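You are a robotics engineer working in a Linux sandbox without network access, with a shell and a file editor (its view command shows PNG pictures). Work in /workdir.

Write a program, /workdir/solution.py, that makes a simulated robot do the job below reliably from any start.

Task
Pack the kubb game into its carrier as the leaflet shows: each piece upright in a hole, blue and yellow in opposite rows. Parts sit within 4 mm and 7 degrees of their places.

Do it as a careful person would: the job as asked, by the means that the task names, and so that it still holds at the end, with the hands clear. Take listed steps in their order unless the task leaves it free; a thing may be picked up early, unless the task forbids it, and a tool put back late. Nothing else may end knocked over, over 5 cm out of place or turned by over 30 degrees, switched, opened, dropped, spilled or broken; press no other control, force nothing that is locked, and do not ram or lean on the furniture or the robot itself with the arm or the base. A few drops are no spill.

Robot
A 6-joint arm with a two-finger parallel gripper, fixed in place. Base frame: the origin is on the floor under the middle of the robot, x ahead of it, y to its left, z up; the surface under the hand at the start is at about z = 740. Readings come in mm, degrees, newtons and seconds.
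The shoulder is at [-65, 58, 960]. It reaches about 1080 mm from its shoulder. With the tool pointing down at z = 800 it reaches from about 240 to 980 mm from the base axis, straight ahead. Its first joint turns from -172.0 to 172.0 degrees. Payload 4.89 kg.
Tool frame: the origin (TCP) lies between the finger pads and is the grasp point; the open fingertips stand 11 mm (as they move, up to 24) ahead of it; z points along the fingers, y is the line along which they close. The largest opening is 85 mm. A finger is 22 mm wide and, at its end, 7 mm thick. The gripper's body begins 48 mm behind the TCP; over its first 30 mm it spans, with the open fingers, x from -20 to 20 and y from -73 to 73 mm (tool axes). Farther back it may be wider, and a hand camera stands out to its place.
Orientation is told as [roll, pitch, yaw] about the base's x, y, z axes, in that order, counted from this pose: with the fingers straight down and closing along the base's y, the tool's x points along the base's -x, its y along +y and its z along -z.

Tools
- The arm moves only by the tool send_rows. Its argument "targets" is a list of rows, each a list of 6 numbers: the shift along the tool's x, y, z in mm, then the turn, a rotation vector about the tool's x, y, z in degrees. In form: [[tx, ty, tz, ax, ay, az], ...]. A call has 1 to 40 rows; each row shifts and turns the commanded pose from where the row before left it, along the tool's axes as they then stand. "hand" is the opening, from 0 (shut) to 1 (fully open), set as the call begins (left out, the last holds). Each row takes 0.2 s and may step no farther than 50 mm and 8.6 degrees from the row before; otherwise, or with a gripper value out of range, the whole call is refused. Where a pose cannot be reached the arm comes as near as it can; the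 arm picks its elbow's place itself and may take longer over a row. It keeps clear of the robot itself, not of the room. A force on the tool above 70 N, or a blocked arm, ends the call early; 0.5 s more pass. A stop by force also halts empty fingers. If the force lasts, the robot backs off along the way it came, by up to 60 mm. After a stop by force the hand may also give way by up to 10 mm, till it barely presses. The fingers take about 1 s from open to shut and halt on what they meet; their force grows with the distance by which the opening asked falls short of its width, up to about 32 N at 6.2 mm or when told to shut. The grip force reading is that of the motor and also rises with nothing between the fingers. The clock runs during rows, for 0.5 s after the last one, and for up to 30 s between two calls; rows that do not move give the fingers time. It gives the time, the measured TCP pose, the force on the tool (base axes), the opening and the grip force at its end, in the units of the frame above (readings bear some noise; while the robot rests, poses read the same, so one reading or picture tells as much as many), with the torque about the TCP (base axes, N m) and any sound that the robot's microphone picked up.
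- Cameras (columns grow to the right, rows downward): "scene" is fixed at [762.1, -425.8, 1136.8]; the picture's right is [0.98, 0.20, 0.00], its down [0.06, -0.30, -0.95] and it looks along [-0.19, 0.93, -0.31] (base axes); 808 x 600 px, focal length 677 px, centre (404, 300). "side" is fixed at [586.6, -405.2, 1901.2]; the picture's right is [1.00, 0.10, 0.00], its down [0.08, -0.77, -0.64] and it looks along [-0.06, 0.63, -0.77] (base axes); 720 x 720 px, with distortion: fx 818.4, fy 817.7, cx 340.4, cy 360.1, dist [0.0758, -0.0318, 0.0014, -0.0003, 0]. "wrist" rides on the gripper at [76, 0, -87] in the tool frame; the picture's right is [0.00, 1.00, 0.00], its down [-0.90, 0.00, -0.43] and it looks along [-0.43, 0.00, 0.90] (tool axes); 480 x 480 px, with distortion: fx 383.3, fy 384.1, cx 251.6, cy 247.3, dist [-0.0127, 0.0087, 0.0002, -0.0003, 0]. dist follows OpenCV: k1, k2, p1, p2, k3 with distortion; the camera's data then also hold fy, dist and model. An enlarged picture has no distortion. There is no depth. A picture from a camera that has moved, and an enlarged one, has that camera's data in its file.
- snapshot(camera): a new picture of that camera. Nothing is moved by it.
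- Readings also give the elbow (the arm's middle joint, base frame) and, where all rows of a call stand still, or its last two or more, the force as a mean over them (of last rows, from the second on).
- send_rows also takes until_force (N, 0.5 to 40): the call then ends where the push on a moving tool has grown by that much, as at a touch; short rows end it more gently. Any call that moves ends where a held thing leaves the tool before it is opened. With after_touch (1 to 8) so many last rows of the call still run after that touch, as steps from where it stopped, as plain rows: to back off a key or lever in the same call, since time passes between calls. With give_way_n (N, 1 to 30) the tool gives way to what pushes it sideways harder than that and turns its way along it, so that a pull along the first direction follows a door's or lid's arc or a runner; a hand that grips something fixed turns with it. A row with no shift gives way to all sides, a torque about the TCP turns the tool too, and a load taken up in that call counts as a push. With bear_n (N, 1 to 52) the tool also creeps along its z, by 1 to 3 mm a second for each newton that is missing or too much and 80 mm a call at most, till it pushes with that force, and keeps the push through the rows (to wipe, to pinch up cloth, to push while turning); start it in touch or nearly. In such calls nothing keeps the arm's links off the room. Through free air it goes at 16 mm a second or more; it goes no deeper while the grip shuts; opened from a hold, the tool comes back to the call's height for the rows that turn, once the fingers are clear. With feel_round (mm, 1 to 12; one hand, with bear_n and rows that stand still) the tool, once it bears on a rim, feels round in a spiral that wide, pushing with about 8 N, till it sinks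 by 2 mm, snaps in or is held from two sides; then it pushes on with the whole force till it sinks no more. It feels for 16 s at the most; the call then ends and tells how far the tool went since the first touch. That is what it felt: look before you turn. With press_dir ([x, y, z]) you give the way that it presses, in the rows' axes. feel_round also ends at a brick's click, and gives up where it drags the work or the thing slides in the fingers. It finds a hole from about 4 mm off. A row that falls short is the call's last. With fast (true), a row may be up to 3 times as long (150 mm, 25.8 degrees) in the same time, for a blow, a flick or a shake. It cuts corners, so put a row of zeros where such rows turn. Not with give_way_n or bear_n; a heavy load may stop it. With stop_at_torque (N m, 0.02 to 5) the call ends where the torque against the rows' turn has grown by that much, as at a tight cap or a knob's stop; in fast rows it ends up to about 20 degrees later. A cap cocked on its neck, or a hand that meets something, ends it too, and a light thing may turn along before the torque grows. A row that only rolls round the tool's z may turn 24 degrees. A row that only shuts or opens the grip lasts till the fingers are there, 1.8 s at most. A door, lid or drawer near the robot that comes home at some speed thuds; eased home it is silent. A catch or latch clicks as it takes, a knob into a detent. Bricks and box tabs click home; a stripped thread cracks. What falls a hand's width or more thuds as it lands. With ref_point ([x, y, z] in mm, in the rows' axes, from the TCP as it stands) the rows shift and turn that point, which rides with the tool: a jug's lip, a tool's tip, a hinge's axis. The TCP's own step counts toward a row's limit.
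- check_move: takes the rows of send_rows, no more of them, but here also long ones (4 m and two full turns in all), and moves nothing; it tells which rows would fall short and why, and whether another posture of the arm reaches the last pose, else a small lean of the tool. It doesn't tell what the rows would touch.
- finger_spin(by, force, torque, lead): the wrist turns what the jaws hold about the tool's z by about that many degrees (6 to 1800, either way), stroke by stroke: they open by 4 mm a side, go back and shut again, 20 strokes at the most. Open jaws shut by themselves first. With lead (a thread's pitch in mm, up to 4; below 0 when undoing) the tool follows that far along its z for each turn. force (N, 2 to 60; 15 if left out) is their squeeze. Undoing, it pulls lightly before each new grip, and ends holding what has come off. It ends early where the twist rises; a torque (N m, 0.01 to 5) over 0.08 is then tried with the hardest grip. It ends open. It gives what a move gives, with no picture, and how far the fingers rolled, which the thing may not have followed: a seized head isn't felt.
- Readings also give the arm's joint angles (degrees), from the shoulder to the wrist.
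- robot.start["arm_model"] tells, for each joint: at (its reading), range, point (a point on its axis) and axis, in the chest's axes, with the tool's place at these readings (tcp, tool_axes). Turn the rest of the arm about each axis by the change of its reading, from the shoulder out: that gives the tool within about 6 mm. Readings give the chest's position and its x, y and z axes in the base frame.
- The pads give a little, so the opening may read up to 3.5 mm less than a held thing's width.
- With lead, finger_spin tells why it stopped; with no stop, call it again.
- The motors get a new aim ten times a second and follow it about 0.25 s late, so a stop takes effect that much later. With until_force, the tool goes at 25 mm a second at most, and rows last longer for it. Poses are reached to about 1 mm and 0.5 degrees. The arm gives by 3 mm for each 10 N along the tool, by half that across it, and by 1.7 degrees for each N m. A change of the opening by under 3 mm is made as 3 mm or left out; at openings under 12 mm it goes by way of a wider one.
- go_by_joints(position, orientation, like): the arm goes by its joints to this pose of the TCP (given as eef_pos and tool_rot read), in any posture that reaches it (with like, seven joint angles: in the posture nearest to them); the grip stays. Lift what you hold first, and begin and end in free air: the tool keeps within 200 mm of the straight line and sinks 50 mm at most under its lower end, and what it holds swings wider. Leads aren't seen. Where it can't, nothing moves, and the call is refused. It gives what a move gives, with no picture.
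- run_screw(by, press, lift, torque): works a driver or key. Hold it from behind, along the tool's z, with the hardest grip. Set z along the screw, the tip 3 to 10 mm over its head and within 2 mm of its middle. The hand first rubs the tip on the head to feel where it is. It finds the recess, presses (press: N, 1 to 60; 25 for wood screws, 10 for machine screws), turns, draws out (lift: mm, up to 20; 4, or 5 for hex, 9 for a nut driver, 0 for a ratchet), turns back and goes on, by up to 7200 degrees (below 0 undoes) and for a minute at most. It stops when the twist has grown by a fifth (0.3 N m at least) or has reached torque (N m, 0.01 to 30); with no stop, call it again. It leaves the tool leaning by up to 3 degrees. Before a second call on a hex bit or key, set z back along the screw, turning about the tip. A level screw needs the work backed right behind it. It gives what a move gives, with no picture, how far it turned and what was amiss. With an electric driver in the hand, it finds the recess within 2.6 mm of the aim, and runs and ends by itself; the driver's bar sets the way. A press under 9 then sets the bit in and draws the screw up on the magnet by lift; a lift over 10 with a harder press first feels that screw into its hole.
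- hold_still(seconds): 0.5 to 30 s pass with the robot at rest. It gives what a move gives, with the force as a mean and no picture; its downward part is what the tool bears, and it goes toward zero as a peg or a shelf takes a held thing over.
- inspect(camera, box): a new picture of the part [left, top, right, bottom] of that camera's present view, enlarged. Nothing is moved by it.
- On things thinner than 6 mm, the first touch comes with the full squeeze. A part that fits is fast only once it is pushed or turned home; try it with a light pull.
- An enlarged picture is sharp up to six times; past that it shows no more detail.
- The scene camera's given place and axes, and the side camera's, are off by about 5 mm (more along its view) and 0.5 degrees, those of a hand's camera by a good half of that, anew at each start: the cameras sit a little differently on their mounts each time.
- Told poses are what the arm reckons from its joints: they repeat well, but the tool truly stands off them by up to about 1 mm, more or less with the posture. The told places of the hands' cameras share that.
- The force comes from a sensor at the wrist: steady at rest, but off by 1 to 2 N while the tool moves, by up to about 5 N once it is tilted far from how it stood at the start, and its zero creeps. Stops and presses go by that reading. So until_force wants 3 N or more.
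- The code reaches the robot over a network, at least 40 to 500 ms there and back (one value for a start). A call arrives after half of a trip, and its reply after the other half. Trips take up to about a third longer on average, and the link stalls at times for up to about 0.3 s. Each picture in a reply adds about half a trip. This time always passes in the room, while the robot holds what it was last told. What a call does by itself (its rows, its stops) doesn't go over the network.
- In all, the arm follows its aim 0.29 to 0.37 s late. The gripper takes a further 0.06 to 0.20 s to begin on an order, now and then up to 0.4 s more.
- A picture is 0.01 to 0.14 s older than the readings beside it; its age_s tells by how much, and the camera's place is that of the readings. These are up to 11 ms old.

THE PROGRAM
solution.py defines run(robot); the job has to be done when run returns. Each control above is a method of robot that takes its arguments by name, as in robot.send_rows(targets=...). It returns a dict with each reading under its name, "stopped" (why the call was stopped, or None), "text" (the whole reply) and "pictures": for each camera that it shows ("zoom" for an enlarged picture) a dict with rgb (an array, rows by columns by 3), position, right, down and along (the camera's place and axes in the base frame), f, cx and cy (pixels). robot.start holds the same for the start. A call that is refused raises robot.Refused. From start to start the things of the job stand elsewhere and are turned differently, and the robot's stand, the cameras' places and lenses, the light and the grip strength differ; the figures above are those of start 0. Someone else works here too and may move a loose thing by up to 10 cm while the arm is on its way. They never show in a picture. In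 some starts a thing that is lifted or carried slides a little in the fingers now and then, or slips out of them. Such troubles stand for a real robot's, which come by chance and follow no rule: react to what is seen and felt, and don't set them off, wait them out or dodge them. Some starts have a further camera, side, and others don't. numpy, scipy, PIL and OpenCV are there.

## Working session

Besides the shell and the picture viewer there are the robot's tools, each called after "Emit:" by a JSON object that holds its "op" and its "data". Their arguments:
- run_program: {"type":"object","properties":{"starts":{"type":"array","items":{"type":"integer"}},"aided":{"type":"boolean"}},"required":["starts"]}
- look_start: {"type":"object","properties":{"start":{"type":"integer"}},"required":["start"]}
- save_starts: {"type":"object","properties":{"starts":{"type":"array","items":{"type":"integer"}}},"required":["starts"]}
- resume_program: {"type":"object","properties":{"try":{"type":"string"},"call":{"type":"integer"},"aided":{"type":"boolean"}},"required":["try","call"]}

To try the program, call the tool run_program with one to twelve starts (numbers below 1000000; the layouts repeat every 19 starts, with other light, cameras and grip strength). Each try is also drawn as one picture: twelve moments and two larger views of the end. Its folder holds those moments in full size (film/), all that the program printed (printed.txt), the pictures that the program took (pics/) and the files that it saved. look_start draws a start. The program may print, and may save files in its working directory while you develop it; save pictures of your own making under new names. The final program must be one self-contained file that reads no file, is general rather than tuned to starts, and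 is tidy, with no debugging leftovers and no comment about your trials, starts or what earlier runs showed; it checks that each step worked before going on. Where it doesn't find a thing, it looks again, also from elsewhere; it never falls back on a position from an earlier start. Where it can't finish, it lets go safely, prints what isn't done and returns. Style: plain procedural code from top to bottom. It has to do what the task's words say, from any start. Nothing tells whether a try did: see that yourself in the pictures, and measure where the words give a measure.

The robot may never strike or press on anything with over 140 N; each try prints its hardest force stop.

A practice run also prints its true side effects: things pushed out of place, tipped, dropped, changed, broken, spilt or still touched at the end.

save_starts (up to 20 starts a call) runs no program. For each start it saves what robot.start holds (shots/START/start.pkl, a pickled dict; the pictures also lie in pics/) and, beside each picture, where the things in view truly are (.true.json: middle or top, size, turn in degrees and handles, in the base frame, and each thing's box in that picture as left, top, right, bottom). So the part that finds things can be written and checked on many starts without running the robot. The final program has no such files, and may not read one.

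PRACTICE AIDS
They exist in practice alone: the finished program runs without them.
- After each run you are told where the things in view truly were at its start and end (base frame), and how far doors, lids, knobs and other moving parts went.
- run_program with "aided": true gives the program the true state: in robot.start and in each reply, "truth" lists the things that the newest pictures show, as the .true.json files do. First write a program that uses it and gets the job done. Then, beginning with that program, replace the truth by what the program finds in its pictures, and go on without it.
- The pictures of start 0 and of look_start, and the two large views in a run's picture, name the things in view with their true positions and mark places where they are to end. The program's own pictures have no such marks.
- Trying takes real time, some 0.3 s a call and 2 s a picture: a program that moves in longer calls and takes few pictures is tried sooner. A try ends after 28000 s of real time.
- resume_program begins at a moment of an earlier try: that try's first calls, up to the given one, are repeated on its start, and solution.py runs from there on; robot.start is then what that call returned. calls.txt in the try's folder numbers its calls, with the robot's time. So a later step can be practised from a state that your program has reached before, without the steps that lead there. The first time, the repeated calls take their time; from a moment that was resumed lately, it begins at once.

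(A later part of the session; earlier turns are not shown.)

```bash
cd /workdir && ls -la . src dev && cat src/10_head.py src/20_arm.py
```

```text
.:
total 68
drwxr-xr-x  8 agent agent  4096 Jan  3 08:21 .
drwxr-xr-x 22 root  root   4096 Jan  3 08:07 ..
drwxr-xr-x  2 agent agent  4096 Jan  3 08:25 dev
drwxr-xr-x  2 agent agent  4096 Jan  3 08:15 pics
drwxr-xr-x 16 agent agent  4096 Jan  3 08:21 runs
drwxr-xr-x 21 agent agent  4096 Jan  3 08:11 shots
-rw-r--r--  1 agent agent 25197 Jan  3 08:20 solution.py
drwxr-xr-x  2 agent agent  4096 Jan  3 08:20 src
drwxr-xr-x  3 agent agent  4096 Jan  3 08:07 start0
-rw-r--r--  1 agent agent   717 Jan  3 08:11 summ.py

dev:
total 152
drwxr-xr-x 2 agent agent 4096 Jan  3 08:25 .
drwxr-xr-x 8 agent agent 4096 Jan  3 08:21 ..
-rw-r--r-- 1 agent agent 2169 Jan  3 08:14 base.py
-rw-r--r-- 1 agent agent 1123 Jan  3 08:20 collect.py
-rw-r--r-- 1 agent agent 2131 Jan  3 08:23 lib.py
-rw-r--r-- 1 agent agent 1427 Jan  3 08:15 m1.py
-rw-r--r-- 1 agent agent 1058 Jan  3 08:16 m2.py
-rw-r--r-- 1 agent agent 1423 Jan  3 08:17 t1.py
-rw-r--r-- 1 agent agent 3452 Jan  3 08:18 t2.py
-rw-r--r-- 1 agent agent  827 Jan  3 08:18 t3.py
-rw-r--r-- 1 agent agent  254 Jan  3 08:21 t4.py
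-rw-r--r-- 1 agent agent  340 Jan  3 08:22 t5.py
-rw-r--r-- 1 agent agent  902 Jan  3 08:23 t6.py
-rw-r--r-- 1 agent agent  858 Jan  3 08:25 t7.py
-rw-r--r-- 1 agent agent 4771 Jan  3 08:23 world0.pkl
-rw-r--r-- 1 agent agent 4771 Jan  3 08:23 world1.pkl
-rw-r--r-- 1 agent agent 4771 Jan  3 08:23 world10.pkl
-rw-r--r-- 1 agent agent 4771 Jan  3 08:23 world11.pkl
-rw-r--r-- 1 agent agent 4287 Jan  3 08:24 world12.pkl
-rw-r--r-- 1 agent agent 4771 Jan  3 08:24 world13.pkl
-rw-r--r-- 1 agent agent 4771 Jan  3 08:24 world14.pkl
-rw-r--r-- 1 agent agent 4771 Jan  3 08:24 world17.pkl
-rw-r--r-- 1 agent agent 4771 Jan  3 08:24 world3.pkl
-rw-r--r-- 1 agent agent 4771 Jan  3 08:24 world5.pkl
-rw-r--r-- 1 agent agent 4771 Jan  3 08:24 world7.pkl
-rw-r--r-- 1 agent agent 4771 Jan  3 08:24 world8.pkl

src:
total 52
drwxr-xr-x 2 agent agent  4096 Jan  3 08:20 .
drwxr-xr-x 8 agent agent  4096 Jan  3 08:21 ..
-rw-r--r-- 1 agent agent  6596 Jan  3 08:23 10_head.py
-rw-r--r-- 1 agent agent  3289 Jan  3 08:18 20_arm.py
-rw-r--r-- 1 agent agent 11707 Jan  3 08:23 30_vision.py
-rw-r--r-- 1 agent agent 12491 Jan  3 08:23 40_find.py
-rw-r--r-- 1 agent agent  2582 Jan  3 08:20 60_robot.py
"""Packs the kubb game in the leaflet's order: yellow row, blue row, king, batons.

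Things are found by fitting their known shapes to the edges in the pictures. Each piece gets a grasp, a hole and a
path that keep clear of the rest; it is measured again in the fingers above its hole and lowered by touch.
Lengths are in mm and angles in degrees; a pose is a position p and a rotation matrix R in the base frame.
"""
import itertools
from types import SimpleNamespace

import cv2
import numpy as np
from scipy.spatial.transform import Rotation

UP = np.array([0.0, 0.0, 1.0])
CORNERS = np.array(list(itertools.product((-1.0, 1.0), repeat=3)))
DEBUG = False
TOOL_DOWN = np.diag([-1.0, 1.0, -1.0])
CAMERA_AT = np.array([75.7, 0.6, -86.9])
CAMERA_AXES = np.array([[0.0, 1.0, 0.0], [-0.9029, 0.0, -0.4298], [-0.4298, 0.0, 0.9029]]).T
FULL_OPENING = 85.0
TABLE_Z = 740.0
BOARD = 8.0

ORDER = ("yellow", "blue", "king", "baton")
COUNT = {"yellow": 5, "blue": 5, "king": 1, "baton": 6}
HALF = {"yellow": (18, 18, 42.5), "blue": (18, 18, 42.5), "king": (22, 22, 67.5), "baton": (12, 12, 80),
        "carrier": (150, 94, 20), "leaflet": (210, 2, 148.5)}
CROWN = 15.0
ROUNDING = 1.5
BEVEL = 2.4
LEAFLET_LEAN = 30.0
HOLE_DEPTH = 32.0
BLOCK_HOLES = [(x, y) for y in (-64, 64) for x in (-108, -54, 0, 54, 108)]
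BATON_HOLES = [(x, 0) for x in (-126, -88, -50, 50, 88, 126)]
KING_HOLE = (0, 0)
PLAY = 0.75
HOLES = {**dict.fromkeys(BLOCK_HOLES, 18.75), **dict.fromkeys(BATON_HOLES, 12.75), KING_HOLE: 22.75}


# ---------------------------------------------------------------- geometry

def unit(v):
    return v / np.maximum(np.linalg.norm(v, axis=-1, keepdims=True), 1e-9)


def turn(vector):
    return Rotation.from_rotvec(vector, degrees=True).as_matrix()


def turn_vector(R):
    return Rotation.from_matrix(R).as_rotvec(degrees=True)


def heading(v):
    return np.degrees(np.arctan2(v[..., 1], v[..., 0]))


def angle_between(a, b):
    return np.degrees(np.arccos(np.clip(np.sum(a * b, axis=-1), -1, 1)))


def make_thing(kind, p, R):
    """A piece's long axis is its own z; hole is set once it is packed."""
    return SimpleNamespace(kind=kind, p=np.array(p, float), R=np.array(R, float), half=np.array(HALF[kind], float),
                           hole=None, failures=0)


def parts_of(thing):
    """The solids of a thing as (middle, half size) in its own frame."""
    parts = [(np.zeros(3), thing.half)]
    if thing.kind == "king":
        parts += [(np.array([x, y, thing.half[2] + CROWN / 2]), np.array([5.5, 5.5, CROWN / 2]))
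                  for x in (-16, 16) for y in (-16, 16)]
    return parts


def solids_of(things):
    """Boxes and cylinders as (p, R, half size, is round)."""
    return [(t.p + t.R @ middle, t.R, half, t.kind == "baton") for t in things for middle, half in parts_of(t)]


def tip_reach(opening):
    """How far the fingertips stand ahead of the TCP."""
    return np.sqrt(57.5 ** 2 - (opening / 2 - 5.7) ** 2) - 33.0


def hand_solids(p, R, opening):
    """The gripper with its camera; the first four solids are the fingers."""
    h, tip = opening / 2, tip_reach(opening)
    pairs = [((0, h + 3.75, tip - 19), (11, 3.75, 19), 0),
             ((0, h + 10.5, tip - 25), (8, 3.5, 18), 0),
             ((0, h + 16, tip - 48), (14, 16, 10), 0),
             ((0, (h + 84) / 2, (tip - 126) / 2), (14, 7, 30), np.degrees(np.arctan2(35 - h, 47))),
             ((0, (h + 21) / 2, (tip - 122) / 2), (19.5, 6, 33), np.degrees(np.arctan2(6 - h, 52)))]
    boxes = [((x, side * y, z), half, (side * lean, 0, 0)) for (x, y, z), half, lean in pairs for side in (-1, 1)]
    boxes += [((0, 0, -58), (16, 27, 10), (0, 0, 0)), ((0, 0, -82), (16, 62, 14), (0, 0, 0)),
              ((-41, 0, -102), (11, 16, 19), (0, 0, 0)), ((54, 0, -117), (20, 6, 5), (0, -25, 0)),
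              ((80, 0, -100), (13, 14, 13), (0, -25, 0))]
    solids = [(p + R @ at, R @ turn(lean), np.array(half, float), False) for at, half, lean in boxes]
    return solids + [(p - 195 * R[:, 2], R, np.array([39.0, 39.0, 97.0]), True)]


def hidden_by(solids, eye, points, margin):
    """Which points lie behind one of the solids, grown by margin, as seen from eye."""
    hidden = np.zeros(len(points), bool)
    for p, R, half, is_round in solids:
        start, ray, size = (eye - p) @ R, (points - eye) @ R + 1e-9, half + margin
        low, high = (-size - start) / ray, (size - start) / ray
        enter, leave = np.minimum(low, high).max(axis=1), np.maximum(low, high).min(axis=1)
        if is_round:
            a, b = np.sum(ray[:, :2] ** 2, axis=1), ray[:, :2] @ start[:2]
            root = np.sqrt(np.maximum(b * b - a * (start[:2] @ start[:2] - size[0] ** 2), 0))
            enter, leave = np.maximum(enter, (-b - root) / a), np.minimum(leave, (-b + root) / a)
        hidden |= (enter < leave) & (enter > 0) & (enter + leave < 2)
    return hidden


def distance_to(solids, points):
    """Each point's distance to the nearest solid; below zero inside one."""
    nearest = np.full(points.shape[:-1], 1000.0)
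    for p, R, half, is_round in solids:
        local = np.abs((points - p) @ R)
        if is_round:
            local[..., 0], local[..., 1] = np.hypot(local[..., 0], local[..., 1]), 0
        x, y, z = (local[..., i] - half[i] for i in range(3))
        outside = np.sqrt(np.maximum(x, 0) ** 2 + np.maximum(y, 0) ** 2 + np.maximum(z, 0) ** 2)
        nearest = np.minimum(nearest, outside + np.minimum(np.maximum(np.maximum(x, y), z), 0))
    return nearest


def skin_of(solids, spacing):
    """Points on the surface of the solids."""
    points = []
    for p, R, half, is_round in solids:
        ticks = [np.linspace(-1, 1, int(np.ceil(2 * h / spacing)) + 1) for h in half]
        grid = np.stack(np.meshgrid(*ticks), axis=-1).reshape(-1, 3)
        grid = grid[np.abs(grid).max(axis=1) == 1]
        if is_round:
            grid[:, :2] /= np.maximum(np.linalg.norm(grid[:, :2], axis=1, keepdims=True), 1)
        points.append(p + (grid * half) @ R.T)
    return np.vstack(points)


def overlaps(thing, others, depth):
    core = thing.p + np.outer(np.linspace(-0.8, 0.8, 9) * thing.half[2], thing.R[:, 2])
    points = np.vstack([skin_of(solids_of([thing])[:1], 12), core])
    for other in others:
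        inside = points[distance_to(solids_of([other]), points) < -depth]
        if other.kind == "carrier":
            local = ((inside - other.p) @ other.R)[:, None, :2]
            inside = inside[np.all(np.abs(local - list(HOLES)).max(axis=2) > np.array(list(HOLES.values())) + depth, 1)]
        if len(inside):
            return True
    return False


# ---------------------------------------------------------------- the arm's reach

def read_arm(start):
    model = start["arm_model"]
    points, axes = np.array(model["point"]), np.array(model["axis"])
    upper_arm, forearm = (np.linalg.norm(np.cross(link, axes[1])) for link in np.diff(points[2:5], axis=0))
    return SimpleNamespace(shoulder=points[0] + start["chest position"], upper_arm=upper_arm, forearm=forearm,
                           offset=(points[5] - points[0]) @ axes[1], wrist=(points[5] - points[6]) @ axes[5],
                           hand=(model["tcp"] - points[5]) @ axes[6], limits=np.delete(model["range"], 2, axis=0))


def solve_arm(arm, p, R):
    """For an array of tool poses: the six joint angles, and the places of the elbow and the three wrist joints."""
    x, z = R[..., 0], R[..., 2]
    last = p - arm.hand * z - arm.shoulder
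    swing = np.radians(heading(last)) - np.arcsin(np.minimum(arm.offset / np.hypot(last[..., 0], last[..., 1]), 1))
    ahead = np.stack([np.cos(swing), np.sin(swing), np.zeros_like(swing)], axis=-1)
    left = np.cross(UP, ahead)
    link = unit(np.cross(z, left))
    middle = last - arm.wrist * link
    first = middle - arm.offset * left
    cosine = (np.sum(first ** 2, axis=-1) - arm.upper_arm ** 2 - arm.forearm ** 2) / (2 * arm.upper_arm * arm.forearm)
    bend = np.arccos(np.clip(cosine, -1, 1))
    lean = (np.arctan2(np.sum(first * ahead, axis=-1), first[..., 2])
            - np.arctan2(arm.forearm * np.sin(bend), arm.upper_arm + arm.forearm * np.cos(bend)))
    nod = lean + bend - np.arctan2(np.sum(link * ahead, axis=-1), link[..., 2]) + np.pi / 2
    sway = np.radians(angle_between(z, left))
    roll = np.arctan2(np.sum(np.cross(x, link) * z, axis=-1), -np.sum(link * x, axis=-1))
    elbow = arm.upper_arm * (np.sin(lean)[..., None] * ahead + np.cos(lean)[..., None] * UP)
    return (np.degrees(np.stack([swing, lean, bend, nod, sway, roll], axis=-1)),
            arm.shoulder + np.stack([elbow, first, middle, last], axis=-2))


def within_reach(arm, p, R):
    """True where no joint is near its end, the elbow is not stretched and the wrist is not folded flat."""
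    angles, _ = solve_arm(arm, p, R)
    return (np.all((angles > arm.limits[:, 0] + 8) & (angles < arm.limits[:, 1] - 8), axis=-1)
            & (angles[..., 2] > 18) & (np.abs(angles[..., 4] - 90) < 68))


def path_between(arm, start, end, step=45.0):
    """Poses along a straight line on which the hand rolls the way round that its joint allows."""
    (p0, R0), (p1, R1) = start, end
    rolls = solve_arm(arm, np.array([p0, p1]), np.array([R0, R1]))[0][:, 5]
    swivel = unit(np.cross(R0[:, 2], R1[:, 2])) * angle_between(R0[:, 2], R1[:, 2])
    twist = turn_vector((turn(swivel) @ R0).T @ R1)[2]
    twist += 360 * np.round((rolls[1] - rolls[0] - twist) / 360)
    count = int(max(np.linalg.norm(p1 - p0), 5.6 * np.hypot(twist, np.linalg.norm(swivel))) / step) + 1
    share = np.arange(1, count + 1)[:, None] / count
    return p0 + share * (p1 - p0), turn(share * swivel) @ R0 @ turn(share * twist * UP)


def path_through(arm, poses, step=45.0):
    legs = [path_between(arm, a, b, step) for a, b in zip(poses, poses[1:])]
    return np.concatenate([leg[0] for leg in legs]), np.concatenate([leg[1] for leg in legs])
```

```bash
cd /workdir && cat src/30_vision.py
```

```text
# ---------------------------------------------------------------- pictures

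def make_view(picture, camera, mount, blockers):
    """A picture ready for measuring. mount is the camera's correction (shift and turn in its own axes)."""
    rgb = picture["rgb"]
    if picture.get("dist") is not None:
        lens = np.array([[picture["f"], 0, picture["cx"]], [0, picture["fy"], picture["cy"]], [0, 0, 1]])
        rgb = cv2.undistort(rgb, lens, np.array(picture["dist"], float))
    rgb = cv2.GaussianBlur(rgb.astype(np.float32), (0, 0), 0.8)
    opponent = np.array([[0.4, 0.45, 0.15], [1.0, -1.0, 0.0], [0.3, 0.3, -0.6]], np.float32)
    view = SimpleNamespace(camera=camera, rgb=rgb, tones=rgb @ opponent.T, f=picture["f"], blockers=blockers,
                           centre=np.array([picture["cx"], picture["cy"]]), mount=mount,
                           told_p=np.array(picture["position"], float),
                           told_R=turn(turn_vector(np.array([picture[k] for k in ("right", "down", "along")]).T)))
    place_view(view, np.zeros(6))
    return view


def place_view(view, extra):
    shift = view.mount + extra
    view.p, view.R = view.told_p + view.told_R @ shift[:3], view.told_R @ turn(shift[3:])


def project(view, points):
    local = (points - view.p) @ view.R
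    return local[..., :2] / np.maximum(local[..., 2:], 1.0) * view.f + view.centre


def in_picture(view, pixels, border):
    return np.all((pixels > border) & (pixels < np.array(view.rgb.shape[1::-1]) - 1 - border), axis=-1)


def sample(image, pixels):
    """The image at a two-dimensional array of pixel positions."""
    return cv2.remap(image, pixels.astype(np.float32), None, cv2.INTER_LINEAR, borderMode=cv2.BORDER_REPLICATE)


# ---------------------------------------------------------------- fitting shapes to edges

def straight_edge(middle, along, half_length, outward, weight):
    """Edge samples as rows of (point, tangent, outward direction, weight)."""
    count = max(2, min(int(half_length / 2), 30))
    rows = np.tile(np.r_[middle, along, outward, weight], (count, 1))
    rows[:, :3] += np.outer(np.linspace(2 - half_length, half_length - 2, count), along)
    return rows


def round_edge(middle, radius, count):
    angles = np.linspace(0, 2 * np.pi, count, endpoint=False)
    outward = np.c_[np.cos(angles), np.sin(angles), np.zeros(count)]
    return np.c_[middle + radius * outward, np.cross(UP, outward), outward, np.ones(count)]


def box_edges(half, eye):
    """The edges of a box with rounded corners that face the eye; those inside its outline count less."""
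    axes, rows = np.eye(3), []
    for k, a, b in itertools.product(range(3), (-1, 1), (-1, 1)):
        i, j = (k + 1) % 3, (k + 2) % 3
        faces = int(a * eye[i] > half[i]) + int(b * eye[j] > half[j])
        if faces:
            corner = a * axes[i] + b * axes[j]
            at = corner * (half - ROUNDING)
            across = (eye - at)[j] * axes[i] - (eye - at)[i] * axes[j]
            outward = unit(corner if faces == 2 else across * np.sign(across @ corner))
            rows.append(straight_edge(at + ROUNDING * outward, axes[k], half[k], outward, 1 if faces == 1 else 0.3))
    return rows


def baton_edges(half, eye):
    radius = half[0]
    toward = unit(eye * [1, 1, 0])
    near = min(radius / np.hypot(eye[0], eye[1]), 1.0)
    rows = []
    for side in (-1, 1):
        outward = near * toward + side * np.sqrt(1 - near ** 2) * np.cross(UP, toward)
        rows.append(straight_edge(radius * outward, UP, half[2] - BEVEL, outward, 1))
        rim = round_edge(side * (half[2] - BEVEL) * UP, radius - BEVEL, 20)
        faces = (rim[:, 6:9] @ eye > radius).astype(int) + int(side * eye[2] > half[2])
        corner = rim[:, 6:9] + side * UP
        across = np.cross(rim[:, 3:6], eye - rim[:, :3])
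        across *= np.sign(np.sum(across * corner, axis=1, keepdims=True))
        rim[:, 6:9] = unit(np.where(faces[:, None] == 2, corner, across))
        rim[:, :3] += BEVEL * rim[:, 6:9]
        rim[faces == 2, 9] = 0.3
        rows.append(rim[faces > 0])
    return rows


def carrier_edges(half):
    """The rims of the carrier's top and of its holes; outward points away from the bright top."""
    top, rows = half[2] * UP, []
    for outward in np.array([[1.0, 0, 0], [0, 1, 0], [-1, 0, 0], [0, -1, 0]]):
        along = np.cross(UP, outward)
        rows.append(straight_edge(top + outward * half, along, abs(along @ half), outward, 1))
        for hole in BLOCK_HOLES + [KING_HOLE]:
            size = HALF["king" if hole == KING_HOLE else "blue"][0] + PLAY
            rows.append(straight_edge(top + np.r_[hole, 0] + outward * size, along, size, -outward, 1)[::2])
    for hole in BATON_HOLES:
        rows.append(round_edge(top + np.r_[hole, 0], -HALF["baton"][0] - PLAY, 14))
    return rows


def visible_edges(thing, view, others):
    """Points, tangents, outward directions and weights of the edges that this view should show."""
    eye = (view.p - thing.p) @ thing.R
    if thing.kind == "carrier":
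        rows = carrier_edges(thing.half)
    elif thing.kind == "baton":
        rows = baton_edges(thing.half, eye)
    else:
        rows = box_edges(thing.half, eye)
    rows = np.vstack(rows)
    points = thing.p + rows[:, :3] @ thing.R.T
    seen = in_picture(view, project(view, points), 6)
    seen &= ~hidden_by(solids_of(t for t in others if t is not thing) + view.blockers, view.p, points, 2.0)
    if thing.kind == "king":
        seen &= ~hidden_by(solids_of([thing])[1:], view.p, points, 1.0)
    return points[seen], rows[seen, 3:6] @ thing.R.T, rows[seen, 6:9] @ thing.R.T, rows[seen, 9]


def edge_frames(view, points, tangents, outward):
    """Pixel, direction along and direction out of each edge sample."""
    pixels = project(view, points)
    along = unit(project(view, points + tangents) - pixels)
    normal = along[..., ::-1] * [1, -1]
    flip = np.sum(normal * (project(view, points + outward) - pixels), axis=-1, keepdims=True) < 0
    return pixels, along, np.where(flip, -normal, normal)


def edge_strength(kind, inner, outer):
    """Contrast between the tones on both sides of an edge."""
    strength = np.linalg.norm(inner - outer, axis=-1)
    return strength * np.where(inner[..., 0] > outer[..., 0], 1.0, 0.5) if kind == "carrier" else strength


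def match_edges(thing, view, others, reach):
    """Seeks the picture's edge within reach (mm) of each model edge. Gives the points, the pixel offsets, their
    change per mm that the point moves, the weights and the sharpness (0 to 1) of what was found."""
    points, tangents, outward, weights = visible_edges(thing, view, others)
    if not len(points):
        return points, np.zeros(0), points, weights, weights
    pixels, along, normal = edge_frames(view, points, tangents, outward)
    local = (points - view.p) @ view.R
    scale = view.f / local[:, 2:]
    limit = np.clip(reach * scale, 2.0, 30.0)
    steps = np.arange(-np.ceil(limit.max()) - 2, np.ceil(limit.max()) + 2.1, 0.5)
    line = pixels[:, None] + steps[:, None] * normal[:, None]
    tones = np.mean([sample(view.tones, line + k * along[:, None]) for k in (-2, -1, 0, 1, 2)], axis=0)
    strength = edge_strength(thing.kind, tones[:, :-4], tones[:, 4:])
    left, mid, right, steps = strength[:, :-2], strength[:, 1:-1], strength[:, 2:], steps[3:-3]
    contrast = mid / (tones[:, 3:-3, 0] + 40)
    merit = contrast * ((mid >= left) & (mid > right) & (np.abs(steps) <= limit)) * np.exp(-(steps / limit) ** 2)
    best = (np.arange(len(points)), merit.argmax(axis=1))
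    bend = np.maximum(2 * mid[best] - left[best] - right[best], 1e-6)
    offsets = steps[best[1]] + np.clip(0.25 * (right[best] - left[best]) / bend, -0.5, 0.5)
    sharpness = np.clip((contrast[best] - 0.015) / 0.06, 0, 1) * (merit[best] > 0)
    slope = np.c_[normal, -np.sum(normal * local[:, :2], axis=1) / local[:, 2]] * scale @ view.R.T
    return points, offsets, slope, weights, sharpness


def freedom(shift, tilt, axes=np.eye(3)):
    """A thing's likely error as columns of (shift, turn), given along and about the axes."""
    return np.kron(np.eye(2), axes) * np.r_[shift, tilt]


def fit(loose, views, others, reaches, view_error=None, mount_error=None):
    """Moves things till their edges lie on those of the pictures (robust least squares).

    loose holds pairs of a thing and its freedom. view_error and mount_error give, by camera, how far (mm, degrees)
    a single picture's place and the camera's mount may be corrected as well. Light and blur make a piece look a
    little stouter or slimmer, so each picture has an unknown for that too.
    """
    if not views:
        return
    mounts = {view.camera: view.mount for view in views}
    starts = [(thing.p.copy(), thing.R.copy()) for thing, _ in loose]
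    first_mounts = {camera: mount.copy() for camera, mount in mounts.items()}
    view_size = {camera: np.repeat((view_error or {}).get(camera, (0, 0)), 3) for camera in mounts}
    mount_size = {camera: np.repeat((mount_error or {}).get(camera, (0, 0)), 3) for camera in mounts}
    mount_slot = {camera: len(loose) + len(views) + i for i, camera in enumerate(mounts)}
    state = np.zeros((len(loose) + len(views) + len(mounts), 7))
    for reach in reaches:
        rows, misses, weights, limits = [], [], [], []
        for (i, (thing, free)), (j, view) in itertools.product(enumerate(loose), enumerate(views)):
            points, offsets, slope, weight, sharpness = match_edges(thing, view, others, reach)
            block = np.zeros((len(points),) + state.shape)
            block[:, i, :6] = np.c_[slope, np.radians(np.cross(points - thing.p, slope))] @ free
            swell = np.linalg.norm(slope, axis=1) * (0.0 if thing.kind == "carrier" else 0.3) * (weight == 1)
            by_camera = -np.c_[slope @ view.R, np.radians(np.cross(points - view.p, slope)) @ view.R]
            block[:, len(loose) + j, :6] = by_camera * view_size[view.camera]
            block[:, len(loose) + j, 6] = swell
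            block[:, mount_slot[view.camera], :6] = by_camera * mount_size[view.camera]
            rows.append(block.reshape(len(points), state.size))
            misses.append(offsets - swell * state[len(loose) + j, 6])
            weights.append(weight * sharpness)
            limits.append(np.maximum(0.3 * reach * np.linalg.norm(slope, axis=1), 0.6))
        rows, misses, weights, limits = (np.concatenate(a) for a in (rows, misses, weights, limits))
        step = np.zeros(state.size)
        for widen in (3, 2, 1, 1):
            weighted = rows.T * (weights / (1 + ((misses - rows @ step) / (widen * limits)) ** 2) ** 2)
            step = np.linalg.solve(weighted @ rows + np.eye(state.size), weighted @ misses - state.ravel())
        state += step.reshape(state.shape)
        for (thing, free), (p, R), amount in zip(loose, starts, state[:, :6]):
            thing.p, thing.R = p + free[:3] @ amount, turn(free[3:] @ amount) @ R
        for camera, mount in mounts.items():
            mount[:] = first_mounts[camera] + state[mount_slot[camera], :6] * mount_size[camera]
        for view, amount in zip(views, state[len(loose):, :6]):
            place_view(view, amount * view_size[view.camera])


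def edge_support(thing, views, others):
    """The share of the thing's expected edges that the pictures show, and how many samples that rests on."""
    found = total = 0.0
    for view in views:
        _, offsets, slope, weights, sharpness = match_edges(thing, view, others, 1.5)
        limit = np.maximum(np.linalg.norm(slope, axis=1), 1.2)
        found += np.sum(weights * sharpness * (np.abs(offsets) < limit))
        total += weights.sum()
    return found / max(total, 1.0), total
```

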